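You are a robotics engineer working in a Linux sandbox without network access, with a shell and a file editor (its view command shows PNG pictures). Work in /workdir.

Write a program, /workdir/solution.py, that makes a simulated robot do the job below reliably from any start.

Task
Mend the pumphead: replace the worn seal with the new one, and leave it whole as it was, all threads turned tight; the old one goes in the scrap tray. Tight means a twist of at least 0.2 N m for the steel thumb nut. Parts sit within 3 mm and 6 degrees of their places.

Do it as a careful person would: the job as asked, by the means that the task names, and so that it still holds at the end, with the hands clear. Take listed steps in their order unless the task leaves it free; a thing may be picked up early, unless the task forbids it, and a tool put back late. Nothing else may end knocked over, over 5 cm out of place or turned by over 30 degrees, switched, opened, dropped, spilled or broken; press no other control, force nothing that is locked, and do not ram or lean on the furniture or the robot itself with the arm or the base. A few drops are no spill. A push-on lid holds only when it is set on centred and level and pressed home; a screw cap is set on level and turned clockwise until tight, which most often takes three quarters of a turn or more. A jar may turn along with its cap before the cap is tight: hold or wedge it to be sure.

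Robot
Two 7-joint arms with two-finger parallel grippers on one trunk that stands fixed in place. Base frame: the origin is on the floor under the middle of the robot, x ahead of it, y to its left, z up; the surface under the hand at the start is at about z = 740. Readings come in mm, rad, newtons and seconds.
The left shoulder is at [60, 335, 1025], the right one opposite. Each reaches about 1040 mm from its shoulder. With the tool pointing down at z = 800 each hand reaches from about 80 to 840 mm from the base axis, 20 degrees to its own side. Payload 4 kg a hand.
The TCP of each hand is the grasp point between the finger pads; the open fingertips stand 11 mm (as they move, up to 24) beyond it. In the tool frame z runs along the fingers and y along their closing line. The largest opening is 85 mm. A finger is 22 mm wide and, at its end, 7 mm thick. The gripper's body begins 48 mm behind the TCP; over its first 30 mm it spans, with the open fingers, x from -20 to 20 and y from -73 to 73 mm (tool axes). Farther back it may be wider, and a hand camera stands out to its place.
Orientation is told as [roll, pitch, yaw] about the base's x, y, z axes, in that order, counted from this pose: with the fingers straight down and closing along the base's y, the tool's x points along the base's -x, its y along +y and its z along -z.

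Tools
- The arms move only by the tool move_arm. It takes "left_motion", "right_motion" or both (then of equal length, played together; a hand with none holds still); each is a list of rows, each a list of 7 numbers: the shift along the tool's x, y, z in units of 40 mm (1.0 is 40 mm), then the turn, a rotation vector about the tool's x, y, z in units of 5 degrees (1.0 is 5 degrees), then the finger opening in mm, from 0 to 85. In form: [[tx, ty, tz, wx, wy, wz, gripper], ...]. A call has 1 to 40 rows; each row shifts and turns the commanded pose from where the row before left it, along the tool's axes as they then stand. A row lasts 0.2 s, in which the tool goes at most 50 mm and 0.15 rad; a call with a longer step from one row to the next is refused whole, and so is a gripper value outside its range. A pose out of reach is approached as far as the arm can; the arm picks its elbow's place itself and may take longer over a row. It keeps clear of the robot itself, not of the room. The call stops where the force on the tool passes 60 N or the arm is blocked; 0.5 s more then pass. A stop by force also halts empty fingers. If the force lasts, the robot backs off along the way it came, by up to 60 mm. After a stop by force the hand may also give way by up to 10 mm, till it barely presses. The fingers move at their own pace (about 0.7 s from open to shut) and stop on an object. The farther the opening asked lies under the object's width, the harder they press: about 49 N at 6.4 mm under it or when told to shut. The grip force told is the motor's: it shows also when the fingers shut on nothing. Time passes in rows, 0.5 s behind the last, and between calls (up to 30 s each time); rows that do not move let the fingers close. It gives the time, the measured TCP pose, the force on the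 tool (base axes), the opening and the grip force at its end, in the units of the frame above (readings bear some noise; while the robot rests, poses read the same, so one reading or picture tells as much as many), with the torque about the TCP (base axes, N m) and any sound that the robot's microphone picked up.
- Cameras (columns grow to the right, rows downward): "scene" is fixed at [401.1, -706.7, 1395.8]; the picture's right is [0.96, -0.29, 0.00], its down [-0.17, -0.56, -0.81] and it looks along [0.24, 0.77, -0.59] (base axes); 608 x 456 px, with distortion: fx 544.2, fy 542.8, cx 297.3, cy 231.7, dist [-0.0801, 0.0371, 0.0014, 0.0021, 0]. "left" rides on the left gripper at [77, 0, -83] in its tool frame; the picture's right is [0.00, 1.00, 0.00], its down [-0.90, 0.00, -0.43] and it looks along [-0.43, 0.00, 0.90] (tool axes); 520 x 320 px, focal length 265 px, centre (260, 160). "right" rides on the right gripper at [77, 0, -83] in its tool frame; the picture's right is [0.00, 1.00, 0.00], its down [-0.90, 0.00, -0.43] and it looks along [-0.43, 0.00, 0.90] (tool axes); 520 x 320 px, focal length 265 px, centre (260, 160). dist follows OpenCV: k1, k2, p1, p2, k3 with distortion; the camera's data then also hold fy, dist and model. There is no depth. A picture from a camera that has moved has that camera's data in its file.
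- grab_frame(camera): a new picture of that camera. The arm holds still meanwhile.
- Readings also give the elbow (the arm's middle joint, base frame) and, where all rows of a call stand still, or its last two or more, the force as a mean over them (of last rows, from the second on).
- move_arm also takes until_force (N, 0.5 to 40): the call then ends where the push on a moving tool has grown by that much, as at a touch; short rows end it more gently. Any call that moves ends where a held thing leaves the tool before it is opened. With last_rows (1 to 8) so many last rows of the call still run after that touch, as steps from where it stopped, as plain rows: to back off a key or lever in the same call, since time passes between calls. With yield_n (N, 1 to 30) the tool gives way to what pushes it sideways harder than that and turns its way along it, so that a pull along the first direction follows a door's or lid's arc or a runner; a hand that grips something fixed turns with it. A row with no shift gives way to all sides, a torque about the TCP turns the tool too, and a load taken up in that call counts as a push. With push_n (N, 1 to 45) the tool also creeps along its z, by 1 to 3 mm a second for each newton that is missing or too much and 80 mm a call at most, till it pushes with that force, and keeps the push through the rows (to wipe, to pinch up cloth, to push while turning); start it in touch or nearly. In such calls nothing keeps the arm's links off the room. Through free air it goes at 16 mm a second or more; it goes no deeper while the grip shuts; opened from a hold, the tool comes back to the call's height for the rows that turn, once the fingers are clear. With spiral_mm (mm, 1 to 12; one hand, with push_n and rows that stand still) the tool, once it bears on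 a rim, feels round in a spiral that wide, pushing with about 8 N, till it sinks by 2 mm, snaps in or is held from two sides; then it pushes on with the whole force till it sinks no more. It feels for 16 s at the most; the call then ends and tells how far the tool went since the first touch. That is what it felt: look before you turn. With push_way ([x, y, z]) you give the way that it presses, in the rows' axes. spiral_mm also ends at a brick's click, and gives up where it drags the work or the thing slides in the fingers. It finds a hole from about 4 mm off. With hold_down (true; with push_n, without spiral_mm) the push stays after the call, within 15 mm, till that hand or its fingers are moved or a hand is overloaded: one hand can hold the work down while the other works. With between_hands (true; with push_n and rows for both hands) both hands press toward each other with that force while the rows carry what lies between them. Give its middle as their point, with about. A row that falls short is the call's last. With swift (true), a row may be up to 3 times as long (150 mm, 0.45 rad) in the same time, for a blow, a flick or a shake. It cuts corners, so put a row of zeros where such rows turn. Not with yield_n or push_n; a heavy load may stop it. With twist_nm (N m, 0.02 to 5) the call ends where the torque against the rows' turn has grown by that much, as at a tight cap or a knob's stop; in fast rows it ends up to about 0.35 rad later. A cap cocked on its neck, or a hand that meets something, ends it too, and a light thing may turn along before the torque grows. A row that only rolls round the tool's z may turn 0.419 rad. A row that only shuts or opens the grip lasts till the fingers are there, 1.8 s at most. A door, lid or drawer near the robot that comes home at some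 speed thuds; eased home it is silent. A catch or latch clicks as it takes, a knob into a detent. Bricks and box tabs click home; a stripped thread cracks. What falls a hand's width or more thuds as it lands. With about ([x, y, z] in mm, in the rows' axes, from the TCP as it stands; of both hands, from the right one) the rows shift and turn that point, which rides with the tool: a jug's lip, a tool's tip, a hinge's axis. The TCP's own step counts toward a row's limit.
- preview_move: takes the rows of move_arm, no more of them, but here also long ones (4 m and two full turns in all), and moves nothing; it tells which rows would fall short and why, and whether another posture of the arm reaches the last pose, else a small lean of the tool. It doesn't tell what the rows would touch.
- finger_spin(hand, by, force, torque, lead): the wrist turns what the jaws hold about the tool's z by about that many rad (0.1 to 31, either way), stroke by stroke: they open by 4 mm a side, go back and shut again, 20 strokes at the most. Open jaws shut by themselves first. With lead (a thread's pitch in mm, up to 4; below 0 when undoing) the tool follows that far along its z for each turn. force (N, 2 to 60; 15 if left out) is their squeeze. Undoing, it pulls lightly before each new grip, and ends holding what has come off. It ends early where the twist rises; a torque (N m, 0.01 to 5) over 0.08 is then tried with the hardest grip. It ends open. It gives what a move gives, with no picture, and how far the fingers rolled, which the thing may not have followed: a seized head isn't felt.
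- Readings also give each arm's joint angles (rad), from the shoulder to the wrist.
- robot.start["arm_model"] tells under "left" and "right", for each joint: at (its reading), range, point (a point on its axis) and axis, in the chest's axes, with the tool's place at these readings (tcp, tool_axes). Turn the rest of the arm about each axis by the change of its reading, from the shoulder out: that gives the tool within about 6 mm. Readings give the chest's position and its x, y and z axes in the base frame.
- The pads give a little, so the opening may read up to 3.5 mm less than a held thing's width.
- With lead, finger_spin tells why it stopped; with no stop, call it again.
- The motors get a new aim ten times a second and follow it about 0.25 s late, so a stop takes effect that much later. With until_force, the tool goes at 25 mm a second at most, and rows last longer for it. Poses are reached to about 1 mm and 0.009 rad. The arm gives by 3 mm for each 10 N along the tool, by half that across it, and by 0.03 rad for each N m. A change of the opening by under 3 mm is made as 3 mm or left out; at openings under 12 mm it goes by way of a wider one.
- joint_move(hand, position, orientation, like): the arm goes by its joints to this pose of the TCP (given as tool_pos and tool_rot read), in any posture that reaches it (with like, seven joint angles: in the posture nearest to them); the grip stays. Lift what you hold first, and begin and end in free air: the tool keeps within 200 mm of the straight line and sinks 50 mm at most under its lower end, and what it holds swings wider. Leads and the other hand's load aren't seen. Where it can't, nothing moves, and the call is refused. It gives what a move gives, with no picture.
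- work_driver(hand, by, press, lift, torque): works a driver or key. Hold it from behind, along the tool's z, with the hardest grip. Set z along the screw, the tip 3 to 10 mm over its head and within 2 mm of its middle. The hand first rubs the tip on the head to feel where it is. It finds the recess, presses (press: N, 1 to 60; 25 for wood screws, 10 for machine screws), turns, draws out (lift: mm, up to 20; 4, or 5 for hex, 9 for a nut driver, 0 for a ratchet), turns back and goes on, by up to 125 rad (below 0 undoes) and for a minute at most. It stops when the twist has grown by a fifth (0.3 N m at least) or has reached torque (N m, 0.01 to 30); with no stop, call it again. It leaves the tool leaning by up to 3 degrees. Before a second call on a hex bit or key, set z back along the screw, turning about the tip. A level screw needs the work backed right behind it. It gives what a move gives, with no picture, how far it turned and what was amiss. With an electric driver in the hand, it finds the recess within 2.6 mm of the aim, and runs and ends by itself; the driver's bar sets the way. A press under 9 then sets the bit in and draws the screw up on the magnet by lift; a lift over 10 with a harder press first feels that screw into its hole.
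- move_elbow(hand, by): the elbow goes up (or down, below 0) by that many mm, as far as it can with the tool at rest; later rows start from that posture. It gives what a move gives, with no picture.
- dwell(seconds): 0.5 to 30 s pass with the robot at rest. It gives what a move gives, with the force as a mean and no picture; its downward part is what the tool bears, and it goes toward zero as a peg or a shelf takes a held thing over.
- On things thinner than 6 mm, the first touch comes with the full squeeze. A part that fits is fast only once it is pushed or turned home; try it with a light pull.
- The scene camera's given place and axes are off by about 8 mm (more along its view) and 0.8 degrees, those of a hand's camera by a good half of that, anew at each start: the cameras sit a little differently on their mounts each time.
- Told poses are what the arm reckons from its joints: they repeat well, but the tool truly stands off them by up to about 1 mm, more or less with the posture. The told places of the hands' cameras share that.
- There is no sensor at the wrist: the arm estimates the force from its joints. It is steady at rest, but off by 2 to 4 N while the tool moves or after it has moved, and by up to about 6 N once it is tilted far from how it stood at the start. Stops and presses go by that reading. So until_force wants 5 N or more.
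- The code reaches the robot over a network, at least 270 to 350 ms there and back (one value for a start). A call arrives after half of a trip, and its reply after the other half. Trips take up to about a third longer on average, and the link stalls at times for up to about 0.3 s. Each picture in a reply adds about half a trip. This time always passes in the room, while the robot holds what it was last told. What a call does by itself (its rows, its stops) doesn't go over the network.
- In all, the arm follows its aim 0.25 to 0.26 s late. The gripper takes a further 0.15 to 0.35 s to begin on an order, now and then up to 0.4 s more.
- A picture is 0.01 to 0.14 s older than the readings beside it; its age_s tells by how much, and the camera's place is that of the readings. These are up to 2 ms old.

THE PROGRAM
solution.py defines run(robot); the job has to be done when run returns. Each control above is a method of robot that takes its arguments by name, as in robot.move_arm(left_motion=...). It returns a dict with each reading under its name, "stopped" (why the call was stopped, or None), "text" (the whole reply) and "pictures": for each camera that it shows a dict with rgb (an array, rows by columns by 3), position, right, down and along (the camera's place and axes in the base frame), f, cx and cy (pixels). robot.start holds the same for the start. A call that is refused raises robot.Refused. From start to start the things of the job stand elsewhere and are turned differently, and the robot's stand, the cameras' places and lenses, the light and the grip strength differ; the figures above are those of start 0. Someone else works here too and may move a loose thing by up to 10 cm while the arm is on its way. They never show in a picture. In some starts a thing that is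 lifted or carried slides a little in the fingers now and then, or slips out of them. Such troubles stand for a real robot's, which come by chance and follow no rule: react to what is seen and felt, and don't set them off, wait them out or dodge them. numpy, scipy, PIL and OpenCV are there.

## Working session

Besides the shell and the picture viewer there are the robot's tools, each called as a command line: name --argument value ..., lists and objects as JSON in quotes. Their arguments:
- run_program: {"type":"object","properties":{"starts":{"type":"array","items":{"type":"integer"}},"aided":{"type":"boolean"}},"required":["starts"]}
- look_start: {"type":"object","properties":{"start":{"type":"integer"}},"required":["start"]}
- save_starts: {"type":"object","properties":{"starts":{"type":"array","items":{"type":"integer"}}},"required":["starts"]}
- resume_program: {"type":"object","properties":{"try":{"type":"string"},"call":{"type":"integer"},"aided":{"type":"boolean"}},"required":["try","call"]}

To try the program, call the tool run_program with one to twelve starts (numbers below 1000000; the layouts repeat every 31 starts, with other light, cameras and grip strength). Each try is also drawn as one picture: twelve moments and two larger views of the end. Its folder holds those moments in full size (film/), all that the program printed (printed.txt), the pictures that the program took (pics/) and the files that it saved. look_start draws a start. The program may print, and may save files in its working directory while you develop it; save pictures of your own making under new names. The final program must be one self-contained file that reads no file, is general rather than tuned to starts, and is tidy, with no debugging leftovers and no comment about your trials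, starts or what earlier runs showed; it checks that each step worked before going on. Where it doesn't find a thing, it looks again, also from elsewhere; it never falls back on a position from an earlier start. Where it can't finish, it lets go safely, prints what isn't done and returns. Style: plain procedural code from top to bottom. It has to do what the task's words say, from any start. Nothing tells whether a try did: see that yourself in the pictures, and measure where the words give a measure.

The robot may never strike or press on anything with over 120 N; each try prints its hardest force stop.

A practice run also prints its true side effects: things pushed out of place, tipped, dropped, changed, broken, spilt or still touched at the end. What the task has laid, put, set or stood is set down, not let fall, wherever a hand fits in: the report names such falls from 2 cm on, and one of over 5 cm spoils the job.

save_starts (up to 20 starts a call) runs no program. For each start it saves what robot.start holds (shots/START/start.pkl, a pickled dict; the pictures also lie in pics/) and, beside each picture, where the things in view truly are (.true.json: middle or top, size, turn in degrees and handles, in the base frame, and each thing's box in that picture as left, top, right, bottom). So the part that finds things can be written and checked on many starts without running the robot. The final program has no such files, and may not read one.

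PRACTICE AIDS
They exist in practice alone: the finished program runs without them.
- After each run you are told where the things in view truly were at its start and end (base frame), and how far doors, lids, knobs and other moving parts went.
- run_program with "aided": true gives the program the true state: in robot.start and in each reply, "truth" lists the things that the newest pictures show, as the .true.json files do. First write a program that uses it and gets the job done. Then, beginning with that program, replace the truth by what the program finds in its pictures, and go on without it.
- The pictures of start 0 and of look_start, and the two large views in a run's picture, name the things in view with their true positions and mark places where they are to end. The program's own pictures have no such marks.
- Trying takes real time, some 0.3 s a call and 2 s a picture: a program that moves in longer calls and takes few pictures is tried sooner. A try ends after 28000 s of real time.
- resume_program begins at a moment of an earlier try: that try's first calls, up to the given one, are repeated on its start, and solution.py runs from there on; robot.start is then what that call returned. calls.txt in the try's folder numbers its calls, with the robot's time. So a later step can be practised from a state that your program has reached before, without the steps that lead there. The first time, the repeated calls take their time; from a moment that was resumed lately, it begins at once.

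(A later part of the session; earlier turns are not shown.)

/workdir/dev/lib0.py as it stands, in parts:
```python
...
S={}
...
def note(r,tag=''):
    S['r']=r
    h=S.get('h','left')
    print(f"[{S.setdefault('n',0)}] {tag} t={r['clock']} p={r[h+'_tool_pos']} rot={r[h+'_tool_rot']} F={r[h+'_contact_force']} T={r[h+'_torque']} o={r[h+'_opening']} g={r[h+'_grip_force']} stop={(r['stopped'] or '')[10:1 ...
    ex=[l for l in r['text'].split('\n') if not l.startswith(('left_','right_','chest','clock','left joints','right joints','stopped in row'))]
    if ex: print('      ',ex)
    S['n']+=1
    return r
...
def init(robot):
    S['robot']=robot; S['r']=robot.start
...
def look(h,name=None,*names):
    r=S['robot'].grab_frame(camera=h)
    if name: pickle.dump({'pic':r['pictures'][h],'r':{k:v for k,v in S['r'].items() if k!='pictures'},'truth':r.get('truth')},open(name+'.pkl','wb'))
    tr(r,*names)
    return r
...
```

View /tmp/m1.png

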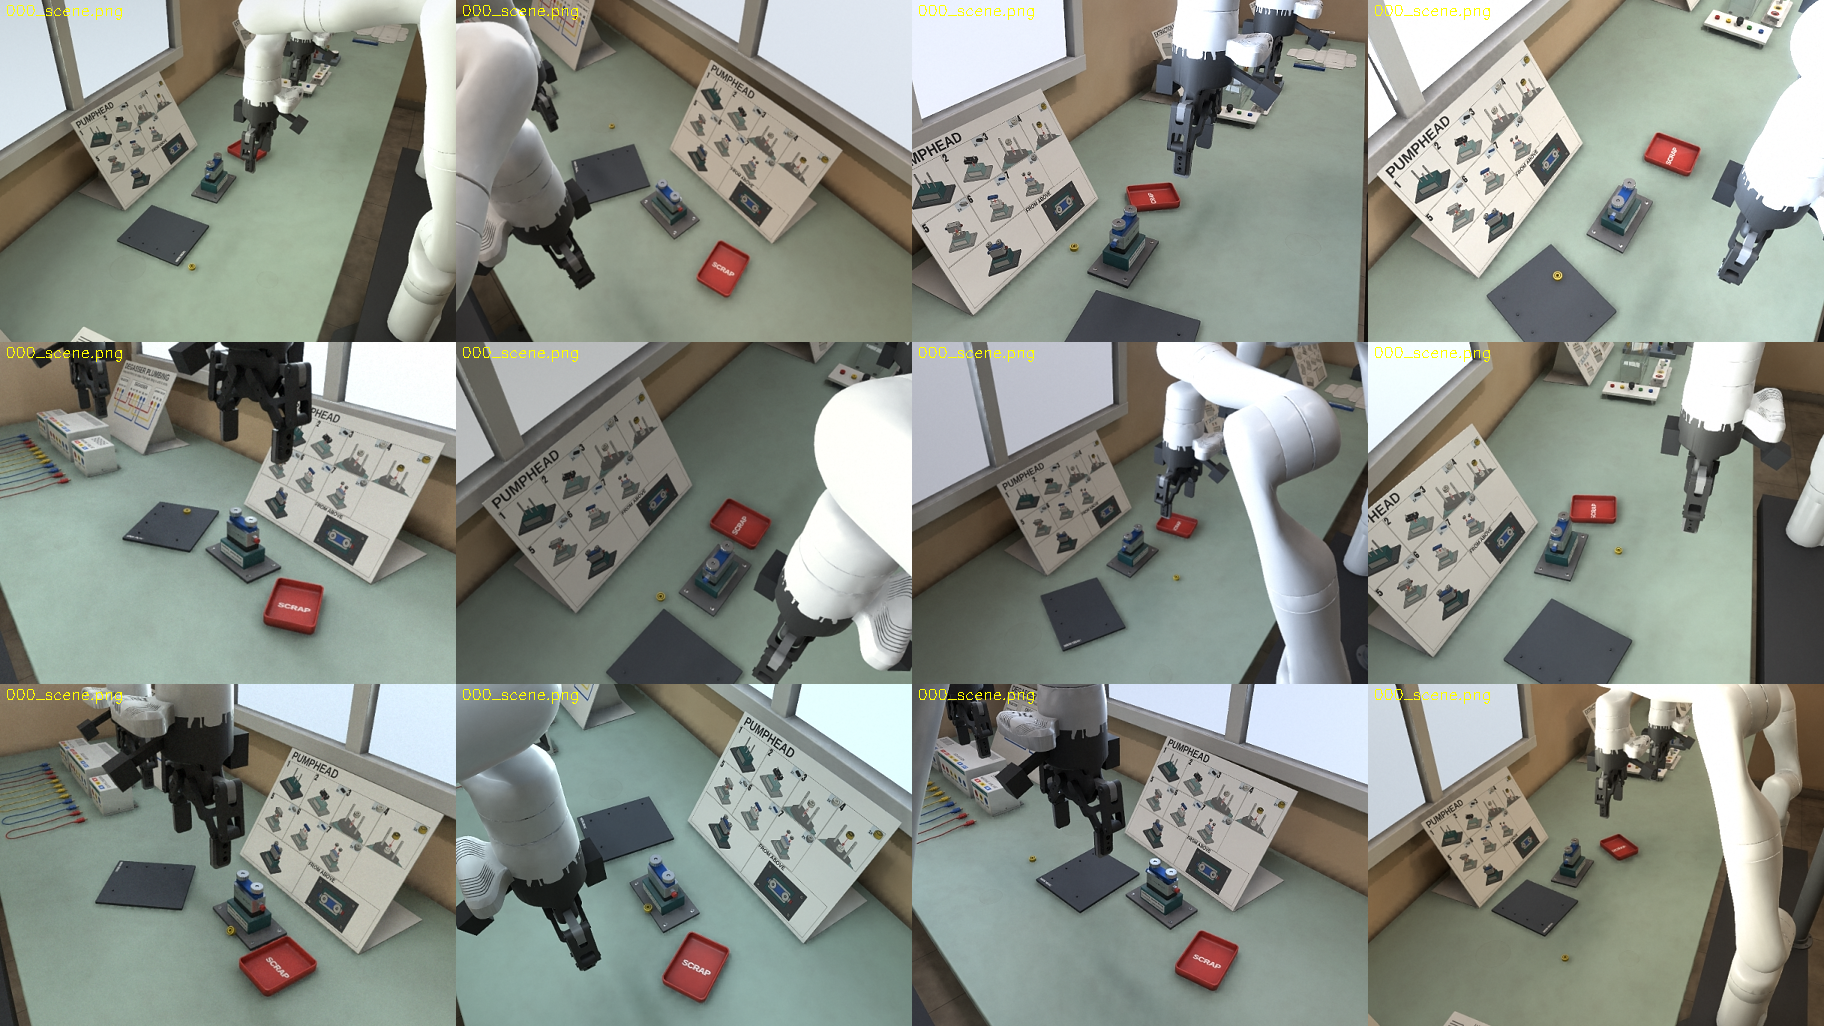

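View /tmp/m2.png

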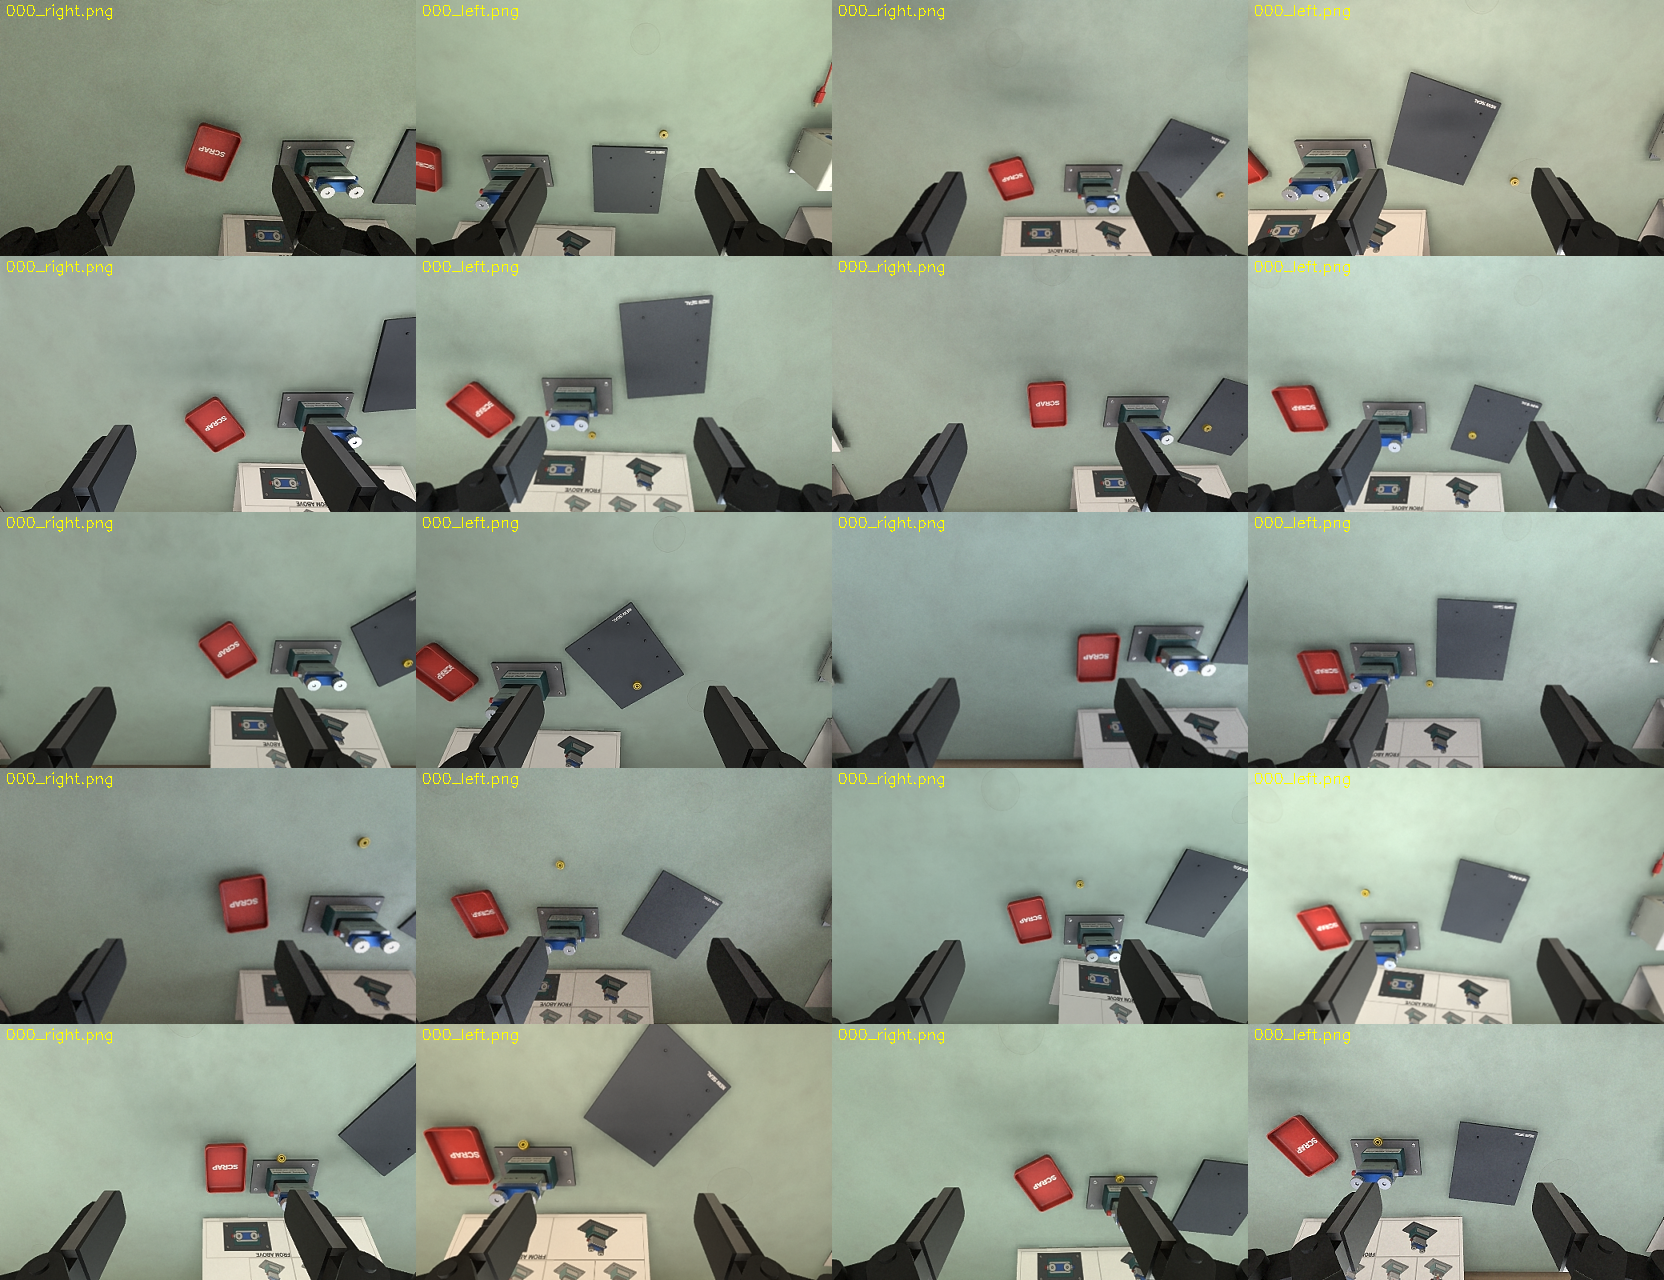

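```bash
cd /workdir; for i in 3 4 7 8 10; do echo "#### e$i"; cat dev/e$i.py; done; ls runs/013_start0 runs/013_start0/pics | head -40; tail -5 runs/013_start0/calls.txt
```

```text
#### e3
def run(robot):
    init(robot)
    h='right'
    r=go(h,[688,-75,900],down(0),grip=36)
    j=r[h+'_joint angles'][6]
    roll(h,j+2.7)
    z=860.5
    for i in range(18):
        go(h,[688,-75,z],down(yaw_now(h)),step=15)
        r=roll(h,-5.4,0.86,grip=18,pre=1)
        z+=0.86
        r=rel(h,(0,0,3),hold=2)
        look(h,f'a{i:02d}','nut')
        if abs(r[h+'_contact_force'][2])<3.5: break
        rel(h,(0,0,-3))
        roll(h,5.4,grip=36,pre=1)
    rel(h,(0,0,20),n=4)
    look(h,'b','nut')
#### e4
def run(robot):
    init(robot)
    h='right'; S['gright']=18
    go(h,[688,-75,905],down(0)); look(h,'n0','nut')
    go(h,[560,-130,890],down(0))
    go(h,[560,-130,775],down(0))
    r=rel(h,(0,0,-16),n=8,until_force=6)
    look(h,'n1','nut')
    grip(h,40)
    look(h,'n2','nut')
    go(h,[560,-130,820],down(0)); look(h,'n3','nut')
    go(h,[560,-130,900],down(0)); look(h,'n4','nut')
    r=go(h,[688,-25,900],down(0),grip=36); look(h,'n5','nut')
    roll(h,5.2)
    z=860.5
    for i in range(18):
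        go(h,[688,-25,z],down(yaw_now(h)),step=15)
        r=roll(h,-5.4,0.86,grip=18,pre=1)
        z+=0.86
        if i>=6:
            z0=r[h+'_tool_pos'][2]
            r=rel(h,(0,0,4),hold=2)
            if r[h+'_tool_pos'][2]-z0>2: break
            rel(h,(0,0,-4))
        roll(h,5.4,grip=36,pre=1)
    rel(h,(0,0,30),n=4)
    go(h,[560,-70,890],down(0))
    go(h,[560,-70,775],down(0))
    r=rel(h,(0,0,-16),n=8,until_force=6)
    grip(h,40)
    go(h,[560,-70,900],down(0)); look(h,'n6','nut')
    go(h,[688,-50,900],down(0),grip=50); look(h,'c0','bar')
    go(h,[688,-50,900],down(-90),grip=40); look(h,'c1','bar')
#### e7
def run(robot):
    init(robot)
    h='right'; S['gright']=30
    D=down(-90)
    go('left',[350,450,1050],down(0))
    go(h,[540,94,900],D); go(h,[540,94,766],D,step=20); settle(h,[540,94,766],D); look(h,'f6','seal')
    grip(h,0); look(h,'f7','seal')
    go(h,[540,94,900],D); go(h,[688,-50,900],D); look(h,'f8','seal')
    go(h,[688,-50,848],D,step=10); settle(h,[688,-50,848],D); look(h,'g0','seal')
    for i in range(11): 
        r=rel(h,(0,0,-2),n=2)
        if r[h+'_contact_force'][2]>25: break
    look(h,'g1','seal','ring')
    grip(h,30); look(h,'g2','seal','ring')
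    go(h,[688,-50,900],D); look(h,'g3','seal','ring')
    go(h,[431,-99,900],D,grip=55); go(h,[431,-99,772],D,step=20); settle(h,[431,-99,772],D)
    grip(h,0); look(h,'h0','head')
    go(h,[431,-99,900],D); go(h,[688,-50,900],D);  settle(h,[688,-50,900],D); look(h,'h1','head')
    go(h,[688,-50,886],D,step=10);settle(h,[688,-50,886],D); look(h,'h2','head')
#### e8
def run(robot):
    init(robot)
    h='right'; S['gright']=0
    D=down(-90)
    for dx,dy in [(0,1.2),(0,2),(0,-1.2),(0,-2),(0,-3),(1,0),(2,0),(-2,0),(-3,0)]:
        p=[687.5+dx,-50+dy,884]
        print('=====',dx,dy)
        go(h,p,D,step=10);settle(h,p,D,n=3)
        r=rel(h,(0,0,-14),n=7,until_force=8)
        look(h,None,'head')
        rel(h,(0,0,884-r[h+'_tool_pos'][2]),n=3)
    p=[687.5+2,-50+2,882]
    go(h,p,D,step=10);settle(h,p,D,n=3)
    r=rel(h,(0,0,-14),n=7,until_force=8)
    r=rel(h,n=3,push_n=10,spiral_mm=4)
    look(h,None,'head')
    r=rel(h,(0,0,-60),n=20,until_force=10)
    look(h,'i0','head')
#### e10
def run(robot):
    init(robot)
    h='right'; S['gright']=0
    D=down(0)
    go(h,[550,-114,830],D,grip=40); c=min([o['centre'] for o in look(h,'k0','nut')['truth'] if 'nut' in o['name']],key=lambda c:c[1]); go(h,[c[0],c[1],800],D); go(h,[c[0],c[1],766],D,step=20); settle(h,[c[0],c[1],766],D)
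    grip(h,0); look(h,'j2','nut')
    r=go(h,[550,-114,890],D)
    if r['stopped']: look(h,'k1','nut'); return
    go(h,[687.5,-75,890],D); go(h,[687.5,-75,879],D); settle(h,[687.5,-75,879],D)
    r=rel(h,(0,0,-16),n=8,until_force=8); look(h,'j3','nut')
    z=r[h+'_tool_pos'][2]
    for i in range(12):
        r=roll(h,5.2,-0.83,twist_nm=0.3)
        look(h,None,'nut')
        if r['stopped']: break
        roll(h,-5.2,grip=36,pre=1)
        z-=0.83
        go(h,[687.5,-75,z],down(yaw_now(h)))
        grip(h,0)
    for i in range(4):
        r=roll(h,0.3,0,rate=0.03,twist_nm=0.2)
        look(h,None,'nut')
runs/013_start0:
calls.txt
film
film.png
j2.pkl
j3.pkl
k0.pkl
pics
printed.txt
solution.py

runs/013_start0/pics:
366_right.json
366_right.png
374_right.json
374_right.png
381_right.json
381_right.png
383_right.json
383_right.png
389_right.json
389_right.png
394_right.json
394_right.png
400_right.json
400_right.png
405_right.json
405_right.png
411_right.json
411_right.png
416_right.json
416_right.png
421_right.json
421_right.png
423_right.json
423_right.png
425_right.json
425_right.png
427_right.json
427_right.png
370 736.1 s grab_frame
371 737.4 s move_arm
372 737.8 s grab_frame
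373 739.1 s move_arm
374 739.5 s grab_frame
```

```bash
cd /workdir; cut -c1-260 runs/013_start0/printed.txt | grep -v '^        j' | tail -75
```

```text
        T steel thumb nut [561.0, -133.0, 747.0] [26.0, 26.0, 15.0] -134.0 0 [740.0, 755.0]
[1] go [ 561. -133.  800.] {} t=603.5 p=[560.5, -134.1, 800.2] rot=[0.004, 0.004, -0.003] F=[-0.2, 0.8, 0.8] T=[-0.02, 0.04, -0.04] o=39.9 g=0.1 stop=
[2] go [ 561. -133.  766.] {} t=604.8 p=[561.7, -132.9, 765.7] rot=[0.0, -0.002, -0.005] F=[-0.2, -0.8, 1.7] T=[0.22, 0.02, 0.0] o=39.9 g=0.1 stop=
[3] rel [-0.35 -0.05  0.15] [0.   0.06 0.14] {} t=605.8 p=[561.9, -132.8, 766.4] rot=[0.0, -0.001, 0.005] F=[-0.3, -0.8, 1.3] T=[0.2, 0.0, -0.03] o=39.9 g=0.1 stop=
[4] rel [-0.45 -0.1  -0.2 ] [-0.    0.03 -0.14] {} t=606.8 p=[560.6, -132.4, 765.8] rot=[0.0, -0.001, 0.004] F=[0.2, -0.9, 0.8] T=[0.25, 0.07, -0.07] o=39.9 g=0.1 stop=
[5] rel [ 0.2 -0.3  0.1] [-0.    0.03 -0.11] {} t=607.9 p=[560.8, -132.5, 765.8] rot=[0.0, -0.002, -0.005] F=[0.2, -0.9, 0.9] T=[0.26, 0.07, -0.06] o=39.9 g=0.1 stop=
[6] rel [ 0.1  -0.25  0.1 ] [0.   0.06 0.14] {} t=608.9 p=[560.7, -132.6, 765.7] rot=[0.0, -0.002, -0.005] F=[0.2, -0.9, 0.9] T=[0.26, 0.07, -0.06] o=39.9 g=0.1 stop=
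[7] rel [0 0 0] [0 0 0] {} t=610.5 p=[560.5, -133.8, 765.8] rot=[0.0, -0.002, 0.004] F=[-0.1, -0.8, 1.0] T=[0.28, 0.1, -0.11] o=25.2 g=48.9 stop=
        T steel thumb nut [561.0, -71.0, 747.0] [26.0, 26.0, 15.0] -148.0 0 [740.0, 755.0]
        T steel thumb nut [561.0, -134.0, 748.0] [26.0, 26.0, 15.0] -134.0 1 [740.0, 755.0]
[8] go [ 550 -114  890] {} t=612.6 p=[551.0, -112.9, 890.9] rot=[-0.002, 0.002, -0.003] F=[-0.3, 0.3, -0.4] T=[0.09, 0.05, -0.08] o=25.2 g=48.9 stop=
[9] go [687.5 -75.  890. ] {} t=614.3 p=[686.9, -74.7, 888.3] rot=[-0.002, 0.004, -0.003] F=[-0.2, -0.9, 1.3] T=[0.19, -0.06, 0.03] o=25.2 g=48.9 stop=
[10] go [687.5 -75.  879. ] {} t=615.5 p=[687.9, -75.5, 880.1] rot=[0.0, 0.0, 0.003] F=[0.1, -1.5, 0.9] T=[0.41, 0.03, -0.01] o=25.2 g=48.5 stop=
[11] rel [-0.2   0.25 -0.55] [ 0.    0.   -0.09] {} t=616.5 p=[687.7, -75.3, 880.1] rot=[0.0, 0.0, 0.005] F=[0.1, -1.6, 1.0] T=[0.42, 0.03, 0.0] o=25.2 g=48.7 stop=
[12] rel [-0.1   0.15 -0.55] [ 0.    0.   -0.14] {} t=617.5 p=[687.7, -75.3, 878.6] rot=[0.0, 0.0, -0.005] F=[0.2, -1.7, 1.2] T=[0.42, 0.09, -0.05] o=25.2 g=48.1 stop=
[13] rel [  0   0 -16] [0 0 0] {'until_force': 8} t=619.9 p=[687.3, -74.4, 866.6] rot=[0.004, 0.002, -0.003] F=[-3.4, -1.4, 7.6] T=[0.32, 0.32, -0.02] o=25.2 g=49.2 stop=
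        T steel thumb nut [561.0, -71.0, 747.0] [26.0, 26.0, 15.0] -148.0 0 [740.0, 755.0]
        T steel thumb nut [688.0, -75.0, 848.0] [26.0, 26.0, 15.0] -135.0 0 [841.0, 856.0]
[14] roll 5.20 -0.83 {'twist_nm': 0.3} t=627.3 p=[687.3, -75.0, 865.5] rot=[-0.002, 0.002, 1.08] F=[-3.2, -0.1, 7.3] T=[0.06, 0.21, -0.16] o=25.2 g=48.7 stop=
        T steel thumb nut [561.0, -71.0, 747.0] [26.0, 26.0, 15.0] -148.0 0 [740.0, 755.0]
        T steel thumb nut [688.0, -75.0, 848.0] [26.0, 26.0, 15.0] -73.0 0 [840.0, 855.0]
[15] roll -5.20 0 {} t=634.5 p=[687.8, -75.3, 861.6] rot=[0.005, -0.003, 0.002] F=[0.5, -1.6, 0.8] T=[0.28, 0.07, -0.14] o=35.9 g=0.1 stop=
[16] go [687.5 -75.  865.8] {} t=635.5 p=[687.6, -75.4, 866.1] rot=[-0.004, 0.0, -0.002] F=[0.6, -0.8, 0.1] T=[0.25, 0.15, -0.16] o=35.9 g=0.2 stop=
[17] rel [0 0 0] [0 0 0] {} t=637.3 p=[687.4, -74.5, 866.2] rot=[-0.002, 0.0, 0.0] F=[1.0, 1.3, 0.0] T=[0.38, 0.12, -0.11] o=25.2 g=48.9 stop=
[18] roll 5.20 -0.83 {'twist_nm': 0.3} t=643.7 p=[687.7, -74.8, 865.0] rot=[0.0, 0.005, 1.075] F=[0.0, -1.2, 2.9] T=[0.25, 0.1, 0.01] o=25.2 g=49.0 stop=
        T steel thumb nut [561.0, -71.0, 747.0] [26.0, 26.0, 15.0] -148.0 0 [740.0, 755.0]
        T steel thumb nut [688.0, -75.0, 847.0] [26.0, 26.0, 15.0] -12.0 0 [839.0, 854.0]
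[19] roll -5.20 0 {} t=650.4 p=[687.1, -75.2, 864.0] rot=[0.002, -0.002, 0.0] F=[0.9, 0.3, 1.2] T=[0.13, 0.11, 0.09] o=35.9 g=0.0 stop=
[20] go [687.5 -75.  864.9] {} t=651.5 p=[688.4, -74.8, 865.3] rot=[-0.008, 0.002, -0.005] F=[1.2, -0.3, 0.4] T=[0.14, 0.15, 0.08] o=35.9 g=0.1 stop=
[21] rel [0 0 0] [0 0 0] {} t=653.3 p=[688.3, -74.3, 865.4] rot=[-0.007, 0.002, -0.004] F=[1.1, 0.4, 0.3] T=[0.2, 0.15, 0.1] o=25.2 g=48.9 stop=
[22] roll 5.20 -0.83 {'twist_nm': 0.3} t=659.1 p=[688.1, -74.2, 864.2] rot=[0.004, 0.005, 1.078] F=[0.8, 2.6, 0.4] T=[0.11, -0.1, -0.01] o=25.2 g=48.7 stop=
        T steel thumb nut [561.0, -71.0, 747.0] [26.0, 26.0, 15.0] -148.0 0 [740.0, 755.0]
        T steel thumb nut [688.0, -75.0, 846.0] [26.0, 26.0, 15.0] 49.0 0 [838.0, 853.0]
[23] roll -5.20 0 {} t=665.8 p=[688.2, -75.1, 864.0] rot=[-0.002, 0.0, 0.0] F=[-0.4, -0.1, 1.4] T=[0.2, -0.05, -0.06] o=35.9 g=0.0 stop=
[24] go [687.5 -75.  864.1] {} t=666.8 p=[687.1, -74.8, 863.8] rot=[-0.003, 0.0, -0.003] F=[-0.3, -1.0, 1.4] T=[0.34, -0.03, -0.05] o=35.9 g=0.0 stop=
[25] rel [0 0 0] [0 0 0] {} t=668.6 p=[687.0, -74.5, 864.0] rot=[-0.002, 0.0, -0.003] F=[0.1, 0.2, 1.3] T=[0.34, -0.06, -0.05] o=25.2 g=48.6 stop=
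[26] roll 5.20 -0.83 {'twist_nm': 0.3} t=674.2 p=[687.2, -75.2, 862.9] rot=[0.0, 0.002, 1.073] F=[-1.0, -2.9, 0.0] T=[0.15, 0.07, -0.01] o=25.2 g=48.7 stop=
        T steel thumb nut [561.0, -71.0, 747.0] [26.0, 26.0, 15.0] -148.0 0 [740.0, 755.0]
        T steel thumb nut [688.0, -75.0, 845.0] [26.0, 26.0, 15.0] 110.0 0 [838.0, 853.0]
[27] roll -5.20 0 {} t=680.9 p=[687.5, -74.5, 862.2] rot=[0.0, 0.002, -0.002] F=[-0.5, -0.6, 0.9] T=[0.3, -0.04, -0.04] o=35.9 g=0.0 stop=
[28] go [687.5 -75.  863.3] {} t=681.9 p=[687.1, -74.8, 863.8] rot=[0.0, 0.0, -0.007] F=[-0.6, -0.7, 0.4] T=[0.27, -0.06, -0.08] o=35.9 g=0.0 stop=
[29] rel [0 0 0] [0 0 0] {} t=684.0 p=[687.1, -74.4, 863.8] rot=[0.0, 0.0, -0.005] F=[-0.4, 0.2, 0.6] T=[0.33, -0.06, -0.07] o=25.6 g=49.0 stop=
[30] roll 5.20 -0.83 {'twist_nm': 0.3} t=689.5 p=[687.2, -74.8, 862.7] rot=[0.0, 0.003, 1.08] F=[0.1, -0.3, 2.4] T=[0.26, 0.02, -0.08] o=25.2 g=48.9 stop=
        T steel thumb nut [561.0, -71.0, 747.0] [26.0, 26.0, 15.0] -148.0 0 [740.0, 755.0]
        T steel thumb nut [688.0, -75.0, 844.0] [26.0, 26.0, 15.0] 171.0 0 [837.0, 852.0]
[31] roll -5.20 0 {} t=696.3 p=[686.7, -75.2, 861.9] rot=[-0.002, 0.0, -0.002] F=[0.7, -0.4, 1.7] T=[0.23, 0.05, -0.11] o=35.9 g=0.0 stop=
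[32] go [687.5 -75.  862.4] {} t=697.3 p=[688.3, -74.9, 863.5] rot=[-0.002, -0.002, -0.002] F=[-0.1, -0.8, 1.4] T=[0.29, -0.03, -0.09] o=35.9 g=0.0 stop=
[33] rel [0 0 0] [0 0 0] {} t=699.1 p=[688.3, -74.5, 863.5] rot=[0.0, -0.002, 0.0] F=[0.1, 0.5, 1.6] T=[0.32, -0.04, -0.1] o=25.6 g=48.8 stop=
[34] roll 5.20 -0.83 {'twist_nm': 0.3} t=705.5 p=[687.8, -74.4, 861.9] rot=[0.002, 0.0, 1.078] F=[0.3, 0.3, 1.3] T=[0.36, -0.03, -0.01] o=25.2 g=48.6 stop=
        T steel thumb nut [561.0, -71.0, 747.0] [26.0, 26.0, 15.0] -148.0 0 [740.0, 755.0]
        T steel thumb nut [688.0, -75.0, 843.0] [26.0, 26.0, 15.0] -129.0 0 [836.0, 851.0]
[35] roll -5.20 0 {} t=712.3 p=[688.1, -75.1, 861.7] rot=[0.0, 0.0, -0.002] F=[0.2, -1.1, 0.8] T=[0.35, 0.13, 0.07] o=35.9 g=0.0 stop=
[36] go [687.5 -75.  861.6] {} t=713.4 p=[688.0, -74.9, 861.8] rot=[0.0, 0.0, -0.006] F=[0.2, -0.9, 0.9] T=[0.34, 0.12, 0.06] o=35.9 g=0.2 stop=
[37] rel [0 0 0] [0 0 0] {} t=715.2 p=[687.0, -74.3, 862.0] rot=[0.002, 0.0, -0.006] F=[0.9, -0.2, 0.8] T=[0.34, 0.1, 0.03] o=25.6 g=48.7 stop=
[38] roll 5.20 -0.83 {'twist_nm': 0.3} t=720.8 p=[687.3, -75.0, 861.0] rot=[0.0, -0.002, 1.08] F=[-0.7, -0.3, 2.2] T=[0.21, 0.18, -0.12] o=25.6 g=49.0 stop=
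        T steel thumb nut [561.0, -71.0, 747.0] [26.0, 26.0, 15.0] -148.0 0 [740.0, 755.0]
        T steel thumb nut [688.0, -75.0, 843.0] [26.0, 26.0, 15.0] -68.0 0 [835.0, 850.0]
[39] roll -5.20 0 {} t=727.6 p=[688.0, -74.7, 860.7] rot=[0.002, -0.002, -0.004] F=[0.0, -0.2, 1.0] T=[0.12, 0.06, -0.13] o=35.9 g=0.2 stop=
[40] go [687.5 -75.  860.8] {} t=728.6 p=[686.5, -74.6, 861.2] rot=[0.0, -0.002, -0.004] F=[0.4, -0.9, 1.1] T=[0.26, 0.11, -0.13] o=35.9 g=0.1 stop=
[41] rel [0 0 0] [0 0 0] {} t=730.2 p=[687.0, -74.2, 860.3] rot=[-0.009, 0.002, -0.003] F=[0.0, 1.4, 1.2] T=[0.19, 0.0, -0.08] o=25.6 g=49.2 stop=
[42] roll 5.20 -0.83 {'twist_nm': 0.3} t=732.5 p=[687.5, -74.6, 859.6] rot=[-0.002, 0.005, -1.33] F=[0.0, -2.3, 0.7] T=[0.41, -0.09, -0.17] o=25.2 g=48.6 stop= row 5 (right hand): the torque grew by the amount asked; the commanded pose is now the measured one
        T steel thumb nut [561.0, -71.0, 747.0] [26.0, 26.0, 15.0] -148.0 0 [740.0, 755.0]
        T steel thumb nut [688.0, -75.0, 842.0] [26.0, 26.0, 15.0] -149.0 0 [835.0, 850.0]
[43] roll 0.30 0 {'twist_nm': 0.2} t=734.1 p=[687.5, -74.4, 859.6] rot=[-0.004, 0.003, -1.337] F=[-0.1, -2.6, 1.7] T=[0.34, 0.07, -0.18] o=25.2 g=49.3 stop= row 2 (right hand): the torque grew by the amount asked; the commanded pose is now the measured one
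        T steel thumb nut [561.0, -71.0, 747.0] [26.0, 26.0, 15.0] -148.0 0 [740.0, 755.0]
        T steel thumb nut [688.0, -75.0, 842.0] [26.0, 26.0, 15.0] -150.0 0 [835.0, 850.0]
[44] roll 0.30 0 {'twist_nm': 0.2} t=735.8 p=[687.5, -74.4, 859.6] rot=[-0.004, 0.004, -1.342] F=[0.0, -0.9, 1.4] T=[0.31, -0.08, -0.19] o=25.2 g=49.2 stop= row 2 (right hand): the torque grew by the amount asked; the commanded pose is now the measured one
        T steel thumb nut [561.0, -71.0, 747.0] [26.0, 26.0, 15.0] -148.0 0 [740.0, 755.0]
        T steel thumb nut [688.0, -75.0, 842.0] [26.0, 26.0, 15.0] -151.0 0 [835.0, 850.0]
[45] roll 0.30 0 {'twist_nm': 0.2} t=737.4 p=[687.5, -74.4, 859.6] rot=[-0.002, 0.003, -1.351] F=[-0.1, -1.3, 2.6] T=[0.31, 0.09, -0.23] o=24.8 g=49.0 stop= row 2 (right hand): the torque grew by the amount asked; the commanded pose is now the measured one
        T steel thumb nut [561.0, -71.0, 747.0] [26.0, 26.0, 15.0] -148.0 0 [740.0, 755.0]
        T steel thumb nut [688.0, -75.0, 842.0] [26.0, 26.0, 15.0] -152.0 0 [835.0, 850.0]
[46] roll 0.30 0 {'twist_nm': 0.2} t=739.1 p=[687.5, -74.4, 859.5] rot=[-0.002, 0.004, -1.358] F=[0.8, -0.9, 1.3] T=[0.37, -0.02, -0.27] o=24.8 g=48.9 stop= row 2 (right hand): the torque grew by the amount asked; the commanded pose is now the measured one
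        T steel thumb nut [561.0, -71.0, 747.0] [26.0, 26.0, 15.0] -148.0 0 [740.0, 755.0]
        T steel thumb nut [688.0, -75.0, 842.0] [26.0, 26.0, 15.0] -152.0 0 [835.0, 850.0]
```

```bash
cd /workdir; cat > dev/e11.py <<'E'
def run(robot):
    init(robot)
    h='right'; S['gright']=0; S['h']=h
    def step(a,**k):
        r=note(robot.move_arm(right_motion=[[0,0,0,0,0,float(np.degrees(a)/5),0]]+[[0,0,0,0,0,0,0]]*2,**k),f'step {a}')
        return r
    print(robot.dwell(seconds=1.0)['text'])
    for i in range(6): step(-0.03)
    look(h,None,'nut')
    for i in range(24):
        step(0.03)
        if i%4==3: look(h,None,'nut')
    for i in range(16):
        step(-0.03)
        if i%4==3: look(h,None,'nut')
E
cat dev/lib0.py dev/e11.py > solution.py
```

```text
(no output)
```

resume_program --try "runs/013_start0" --call 374 --aided true

```text
start 0: the program ran to its end; ended at 823 s after 58 calls; force stops 0; side effects: ph nut1 is still touched; picture: runs/014_start0/film.png
truly, at the start (base frame, mm): wash housing middle [688.0, -50.0, 789.0], turned -90.0 degrees; seal middle [540.0, 94.0, 744.0], turned -150.0 degrees; steel head block middle [688.0, -50.0, 811.0], turned -90.0 degrees; clamp bar middle [688.0, -50.0, 830.0], turned -90.0 degrees; steel thumb nut middle [688.0, -25.0, 842.0], turned -90.0 degrees; steel thumb nut middle [688.0, -75.0, 842.0], turned -90.0 degrees; scrap top [725.0, -233.0, 744.0], turned -79.0 degrees; dark parts board middle [690.0, 191.0, 746.0], turned -97.0 degrees
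truly, at the end (base frame, mm): wash housing middle [688.0, -49.0, 789.0], turned -90.0 degrees; steel head block middle [688.0, -49.0, 811.0], turned -90.0 degrees; clamp bar middle [688.0, -50.0, 830.0], turned -90.0 degrees; steel thumb nut middle [561.0, -71.0, 747.0], turned -148.0 degrees; steel thumb nut middle [688.0, -75.0, 842.0], turned -171.0 degrees; worn seal middle [725.0, -234.0, 748.0], turned -90.0 degrees; scrap top [725.0, -233.0, 744.0], turned -79.0 degrees; scrap tray middle [725.0, -233.0, 751.0], turned -79.0 degrees; pump leaflet middle [969.0, -77.0, 873.0], turned -90.0 degrees; dark parts board middle [690.0, 191.0, 746.0], turned -97.0 degrees; red fitting middle [502.0, 587.0, 747.0], turned 90.0 degrees
8.7 stop=
[33] step -0.03 t=804.0 p=[688.0, -73.3, 858.8] rot=[0.0, 0.007, -2.019] F=[2.5, -1.4, 4.2] T=[0.07, 0.0, -0.42] o=26.0 g=48.4 stop=
        T steel thumb nut [561.0, -71.0, 747.0] [26.0, 26.0, 15.0] -148.0 0 [740.0, 755.0]
        T steel thumb nut [688.0, -75.0, 842.0] [26.0, 26.0, 15.0] -175.0 0 [835.0, 850.0]
[34] step -0.03 t=806.0 p=[688.1, -73.1, 858.8] rot=[-0.002, 0.002, -1.986] F=[2.8, -1.5, 3.1] T=[0.17, -0.08, -0.43] o=26.0 g=48.8 stop=
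[35] step -0.03 t=807.4 p=[688.3, -72.8, 858.8] rot=[0.002, 0.005, -1.951] F=[2.2, -2.4, 4.0] T=[0.33, 0.06, -0.29] o=25.6 g=49.6 stop=
[36] step -0.03 t=808.8 p=[688.3, -72.8, 858.8] rot=[-0.003, 0.002, -1.92] F=[1.5, -2.0, 3.8] T=[0.23, 0.02, -0.29] o=25.6 g=48.7 stop=
[37] step -0.03 t=810.2 p=[688.2, -72.8, 858.7] rot=[-0.002, 0.004, -1.886] F=[1.5, -0.1, 5.5] T=[0.22, 0.05, 0.02] o=25.6 g=48.6 stop=
        T steel thumb nut [561.0, -71.0, 747.0] [26.0, 26.0, 15.0] -148.0 0 [740.0, 755.0]
        T steel thumb nut [688.0, -75.0, 842.0] [26.0, 26.0, 15.0] -175.0 0 [835.0, 850.0]
[38] step -0.03 t=812.2 p=[688.2, -72.7, 858.7] rot=[-0.002, 0.005, -1.86] F=[1.1, 0.4, 3.7] T=[0.15, -0.03, -0.15] o=25.6 g=48.8 stop=
[39] step -0.03 t=813.6 p=[688.2, -72.3, 858.7] rot=[-0.001, 0.001, -1.828] F=[3.4, 1.2, 2.5] T=[0.26, 0.01, -0.13] o=25.6 g=49.3 stop=
[40] step -0.03 t=815.0 p=[688.2, -72.0, 858.9] rot=[0.0, 0.003, -1.799] F=[1.9, 1.7, 3.7] T=[0.21, -0.02, -0.16] o=25.2 g=48.4 stop=
[41] step -0.03 t=816.4 p=[688.2, -71.8, 858.9] rot=[0.002, 0.005, -1.773] F=[1.7, 1.5, 3.5] T=[0.18, -0.03, -0.16] o=25.2 g=48.4 stop=
        T steel thumb nut [561.0, -71.0, 747.0] [26.0, 26.0, 15.0] -148.0 0 [740.0, 755.0]
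        T steel thumb nut [688.0, -75.0, 842.0] [26.0, 26.0, 15.0] -173.0 0 [835.0, 850.0]
[42] step -0.03 t=818.3 p=[688.1, -71.6, 858.9] rot=[0.002, 0.007, -1.742] F=[1.9, 1.4, 2.5] T=[0.23, -0.02, -0.17] o=25.2 g=48.8 stop=
[43] step -0.03 t=819.7 p=[688.0, -71.5, 858.9] rot=[0.003, 0.005, -1.709] F=[2.8, 2.5, 1.7] T=[0.34, -0.11, -0.19] o=25.2 g=49.3 stop=
[44] step -0.03 t=821.2 p=[688.0, -71.7, 859.0] rot=[0.0, 0.002, -1.682] F=[1.0, 1.0, 4.6] T=[0.28, -0.22, -0.19] o=24.8 g=48.6 stop=
[45] step -0.03 t=822.6 p=[687.8, -72.0, 858.9] rot=[0.002, 0.005, -1.656] F=[1.6, 1.4, 3.7] T=[0.24, 0.18, -0.28] o=25.2 g=48.8 stop=
        T steel thumb nut [561.0, -71.0, 747.0] [26.0, 26.0, 15.0] -148.0 0 [740.0, 755.0]
        T steel thumb nut [688.0, -75.0, 842.0] [26.0, 26.0, 15.0] -171.0 0 [835.0, 850.0]
```

```bash
cd /workdir; cut -c1-200 runs/014_start0/printed.txt | grep -v '561.0, -71'
```

```text
clock: 751.6
left_tool_pos: [349.5, 449.8, 1050.1]
left_tool_rot: [0.0, 0.0, 0.0]
left_contact_force: [0.5, -0.1, 0.1]
left_mean force: [0.5, 0.0, -0.1]
left_torque: [0.12, 0.21, 0.01]
left_opening: 85.3
left_grip_force: 0.1
left_joint angles: [-1.611, 0.387, -1.614, 1.796, 0.394, 1.379, 3.056]
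left_elbow: [42.0, 482.0, 1417.2]
right_tool_pos: [687.6, -73.4, 858.9]
right_tool_rot: [-0.002, 0.002, -1.587]
right_contact_force: [-0.8, -0.8, 1.5]
right_mean force: [-0.61, -0.72, 1.93]
right_torque: [0.33, -0.27, -0.15]
right_opening: 25.2
right_grip_force: 48.5
right_joint angles: [0.375, 1.073, -0.035, 0.682, 0.03, 1.388, 1.157]
right_elbow: [405.9, -199.9, 1226.1]
chest position: [-0.2, -0.0, 1024.8]
chest axes: [[1.0, 0.0, 0.0], [0.0, 1.0, 0.0], [0.0, 0.0, 1.0]]
[0] step -0.03 t=753.7 p=[687.6, -73.5, 858.9] rot=[-0.002, 0.002, -1.56] F=[-2.0, -1.2, 4.3] T=[0.32, -0.21, -0.23] o=24.8 g=48.6 stop=
[1] step -0.03 t=755.1 p=[687.5, -73.4, 858.9] rot=[-0.002, 0.002, -1.532] F=[-1.6, -1.0, 4.1] T=[0.4, -0.27, -0.3] o=25.2 g=48.4 stop=
[2] step -0.03 t=756.5 p=[687.5, -73.5, 858.8] rot=[-0.002, 0.002, -1.503] F=[-0.4, -0.5, 4.4] T=[0.25, 0.14, -0.31] o=25.2 g=49.2 stop=
[3] step -0.03 t=758.0 p=[687.5, -73.5, 858.8] rot=[-0.002, 0.002, -1.475] F=[-1.4, -1.0, 5.9] T=[0.29, -0.02, -0.36] o=25.2 g=48.7 stop=
[4] step -0.03 t=759.4 p=[687.4, -73.5, 858.7] rot=[-0.002, 0.002, -1.44] F=[-1.1, -1.4, 5.8] T=[0.36, -0.17, -0.28] o=25.2 g=48.7 stop=
[5] step -0.03 t=760.8 p=[687.4, -73.5, 858.7] rot=[-0.002, 0.0, -1.414] F=[1.2, -0.3, 3.4] T=[0.25, 0.25, -0.31] o=25.2 g=49.0 stop=
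        T steel thumb nut [688.0, -75.0, 842.0] [26.0, 26.0, 15.0] -158.0 0 [835.0, 850.0]
[6] step 0.03 t=762.7 p=[687.4, -73.4, 858.6] rot=[-0.002, 0.0, -1.431] F=[-0.2, -1.3, 5.6] T=[0.29, 0.11, 0.11] o=25.2 g=48.6 stop=
[7] step 0.03 t=764.1 p=[687.5, -73.3, 858.6] rot=[-0.002, 0.0, -1.459] F=[0.2, -0.9, 3.6] T=[0.31, -0.05, 0.09] o=24.8 g=49.1 stop=
[8] step 0.03 t=765.6 p=[687.5, -73.2, 858.5] rot=[-0.002, 0.0, -1.487] F=[1.4, -0.4, 2.9] T=[0.15, 0.18, 0.21] o=25.2 g=48.6 stop=
[9] step 0.03 t=767.0 p=[687.5, -73.2, 858.5] rot=[-0.002, 0.0, -1.517] F=[0.8, -0.5, 2.9] T=[0.24, -0.06, 0.24] o=25.2 g=48.3 stop=
        T steel thumb nut [688.0, -75.0, 842.0] [26.0, 26.0, 15.0] -160.0 0 [835.0, 850.0]
[10] step 0.03 t=768.9 p=[687.6, -73.1, 858.4] rot=[-0.002, 0.0, -1.548] F=[1.8, -0.3, 1.2] T=[0.2, 0.27, 0.28] o=25.2 g=49.1 stop=
[11] step 0.03 t=770.3 p=[687.6, -73.1, 858.4] rot=[-0.003, 0.002, -1.576] F=[0.1, -1.1, 2.1] T=[0.21, 0.18, 0.34] o=25.2 g=48.9 stop=
[12] step 0.03 t=771.8 p=[687.6, -73.1, 858.4] rot=[-0.002, 0.002, -1.606] F=[0.6, -0.8, 1.2] T=[0.27, 0.22, 0.22] o=25.2 g=49.1 stop=
[13] step 0.03 t=773.2 p=[687.7, -73.0, 858.4] rot=[-0.003, 0.002, -1.634] F=[-0.4, -1.3, 1.5] T=[0.22, -0.18, 0.29] o=25.2 g=48.8 stop=
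        T steel thumb nut [688.0, -75.0, 842.0] [26.0, 26.0, 15.0] -165.0 0 [835.0, 850.0]
[14] step 0.03 t=775.1 p=[687.7, -73.0, 858.4] rot=[-0.004, 0.001, -1.663] F=[-1.0, -1.5, 2.6] T=[0.18, -0.16, 0.28] o=25.2 g=48.6 stop=
[15] step 0.03 t=776.5 p=[687.8, -72.9, 858.4] rot=[-0.004, 0.004, -1.693] F=[-0.3, -0.9, 1.9] T=[0.18, -0.16, 0.29] o=25.6 g=48.7 stop=
[16] step 0.03 t=777.9 p=[688.0, -72.8, 858.5] rot=[-0.002, 0.004, -1.733] F=[-0.2, -0.9, 1.6] T=[0.29, -0.05, -0.04] o=25.6 g=49.3 stop=
[17] step 0.03 t=779.3 p=[688.0, -72.8, 858.5] rot=[-0.002, 0.004, -1.763] F=[-0.5, -1.0, 1.7] T=[0.27, -0.1, 0.01] o=25.6 g=48.8 stop=
        T steel thumb nut [688.0, -75.0, 842.0] [26.0, 26.0, 15.0] -170.0 0 [835.0, 850.0]
[18] step 0.03 t=781.2 p=[688.1, -72.8, 858.5] rot=[-0.002, 0.004, -1.793] F=[0.0, -1.2, 1.6] T=[0.24, -0.05, 0.02] o=25.6 g=49.2 stop=
[19] step 0.03 t=782.7 p=[688.1, -72.9, 858.5] rot=[-0.003, 0.003, -1.822] F=[0.4, -1.0, 1.7] T=[0.19, 0.04, 0.04] o=25.6 g=49.0 stop=
[20] step 0.03 t=784.1 p=[688.2, -72.9, 858.5] rot=[-0.003, 0.004, -1.847] F=[-0.3, -1.8, 4.2] T=[0.31, 0.2, 0.15] o=25.6 g=48.9 stop=
[21] step 0.03 t=785.5 p=[688.1, -73.1, 858.6] rot=[-0.003, 0.005, -1.873] F=[-0.3, -1.9, 1.8] T=[0.23, -0.11, 0.44] o=25.6 g=49.2 stop=
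        T steel thumb nut [688.0, -75.0, 842.0] [26.0, 26.0, 15.0] -176.0 0 [835.0, 850.0]
[22] step 0.03 t=787.4 p=[687.9, -73.5, 858.5] rot=[-0.007, 0.007, -1.904] F=[-0.4, -2.5, 2.2] T=[0.33, 0.06, 0.49] o=25.6 g=49.1 stop=
[23] step 0.03 t=788.9 p=[687.8, -73.7, 858.7] rot=[-0.005, 0.003, -1.936] F=[0.7, -1.4, 2.5] T=[0.27, 0.12, 0.36] o=25.6 g=48.8 stop=
[24] step 0.03 t=790.3 p=[687.8, -73.9, 858.7] rot=[-0.007, 0.005, -1.962] F=[0.2, -1.8, 4.1] T=[0.3, 0.2, 0.28] o=25.6 g=48.5 stop=
[25] step 0.03 t=791.7 p=[687.8, -73.9, 858.8] rot=[-0.004, 0.0, -1.998] F=[-1.5, -2.5, 5.4] T=[0.21, 0.08, 0.31] o=26.0 g=49.0 stop=
        T steel thumb nut [688.0, -75.0, 842.0] [26.0, 26.0, 15.0] -176.0 0 [835.0, 850.0]
[26] step 0.03 t=793.6 p=[687.9, -73.8, 858.8] rot=[-0.003, -0.002, -2.034] F=[-1.7, -2.0, 4.6] T=[0.0, -0.17, 0.18] o=26.0 g=48.8 stop=
[27] step 0.03 t=795.0 p=[687.9, -73.7, 858.8] rot=[-0.004, -0.002, -2.061] F=[0.2, -2.2, 5.3] T=[0.04, -0.03, 0.23] o=25.6 g=48.8 stop=
[28] step 0.03 t=796.5 p=[687.9, -73.8, 858.8] rot=[-0.002, 0.0, -2.092] F=[2.4, -1.0, 3.4] T=[0.13, 0.04, 0.15] o=25.6 g=48.5 stop=
[29] step 0.03 t=797.9 p=[687.9, -73.9, 858.9] rot=[-0.002, 0.0, -2.124] F=[1.1, -1.9, 4.3] T=[0.11, -0.09, 0.08] o=25.6 g=48.7 stop=
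        T steel thumb nut [688.0, -75.0, 842.0] [26.0, 26.0, 15.0] -176.0 0 [835.0, 850.0]
[30] step -0.03 t=799.8 p=[687.9, -73.8, 858.9] rot=[-0.002, 0.0, -2.112] F=[1.8, -2.3, 5.1] T=[0.29, 0.28, -0.3] o=25.6 g=48.6 stop=
[31] step -0.03 t=801.2 p=[688.0, -73.6, 858.8] rot=[0.0, 0.001, -2.077] F=[2.1, -1.2, 4.5] T=[0.12, 0.09, -0.44] o=25.6 g=49.1 stop=
[32] step -0.03 t=802.6 p=[688.0, -73.4, 858.8] rot=[0.0, 0.003, -2.052] F=[2.3, -1.0, 3.9] T=[0.06, -0.04, -0.55] o=25.6 g=48.7 stop=
[33] step -0.03 t=804.0 p=[688.0, -73.3, 858.8] rot=[0.0, 0.007, -2.019] F=[2.5, -1.4, 4.2] T=[0.07, 0.0, -0.42] o=26.0 g=48.4 stop=
        T steel thumb nut [688.0, -75.0, 842.0] [26.0, 26.0, 15.0] -175.0 0 [835.0, 850.0]
[34] step -0.03 t=806.0 p=[688.1, -73.1, 858.8] rot=[-0.002, 0.002, -1.986] F=[2.8, -1.5, 3.1] T=[0.17, -0.08, -0.43] o=26.0 g=48.8 stop=
[35] step -0.03 t=807.4 p=[688.3, -72.8, 858.8] rot=[0.002, 0.005, -1.951] F=[2.2, -2.4, 4.0] T=[0.33, 0.06, -0.29] o=25.6 g=49.6 stop=
[36] step -0.03 t=808.8 p=[688.3, -72.8, 858.8] rot=[-0.003, 0.002, -1.92] F=[1.5, -2.0, 3.8] T=[0.23, 0.02, -0.29] o=25.6 g=48.7 stop=
[37] step -0.03 t=810.2 p=[688.2, -72.8, 858.7] rot=[-0.002, 0.004, -1.886] F=[1.5, -0.1, 5.5] T=[0.22, 0.05, 0.02] o=25.6 g=48.6 stop=
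        T steel thumb nut [688.0, -75.0, 842.0] [26.0, 26.0, 15.0] -175.0 0 [835.0, 850.0]
[38] step -0.03 t=812.2 p=[688.2, -72.7, 858.7] rot=[-0.002, 0.005, -1.86] F=[1.1, 0.4, 3.7] T=[0.15, -0.03, -0.15] o=25.6 g=48.8 stop=
[39] step -0.03 t=813.6 p=[688.2, -72.3, 858.7] rot=[-0.001, 0.001, -1.828] F=[3.4, 1.2, 2.5] T=[0.26, 0.01, -0.13] o=25.6 g=49.3 stop=
[40] step -0.03 t=815.0 p=[688.2, -72.0, 858.9] rot=[0.0, 0.003, -1.799] F=[1.9, 1.7, 3.7] T=[0.21, -0.02, -0.16] o=25.2 g=48.4 stop=
[41] step -0.03 t=816.4 p=[688.2, -71.8, 858.9] rot=[0.002, 0.005, -1.773] F=[1.7, 1.5, 3.5] T=[0.18, -0.03, -0.16] o=25.2 g=48.4 stop=
        T steel thumb nut [688.0, -75.0, 842.0] [26.0, 26.0, 15.0] -173.0 0 [835.0, 850.0]
[42] step -0.03 t=818.3 p=[688.1, -71.6, 858.9] rot=[0.002, 0.007, -1.742] F=[1.9, 1.4, 2.5] T=[0.23, -0.02, -0.17] o=25.2 g=48.8 stop=
[43] step -0.03 t=819.7 p=[688.0, -71.5, 858.9] rot=[0.003, 0.005, -1.709] F=[2.8, 2.5, 1.7] T=[0.34, -0.11, -0.19] o=25.2 g=49.3 stop=
[44] step -0.03 t=821.2 p=[688.0, -71.7, 859.0] rot=[0.0, 0.002, -1.682] F=[1.0, 1.0, 4.6] T=[0.28, -0.22, -0.19] o=24.8 g=48.6 stop=
[45] step -0.03 t=822.6 p=[687.8, -72.0, 858.9] rot=[0.002, 0.005, -1.656] F=[1.6, 1.4, 3.7] T=[0.24, 0.18, -0.28] o=25.2 g=48.8 stop=
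        T steel thumb nut [688.0, -75.0, 842.0] [26.0, 26.0, 15.0] -171.0 0 [835.0, 850.0]
```

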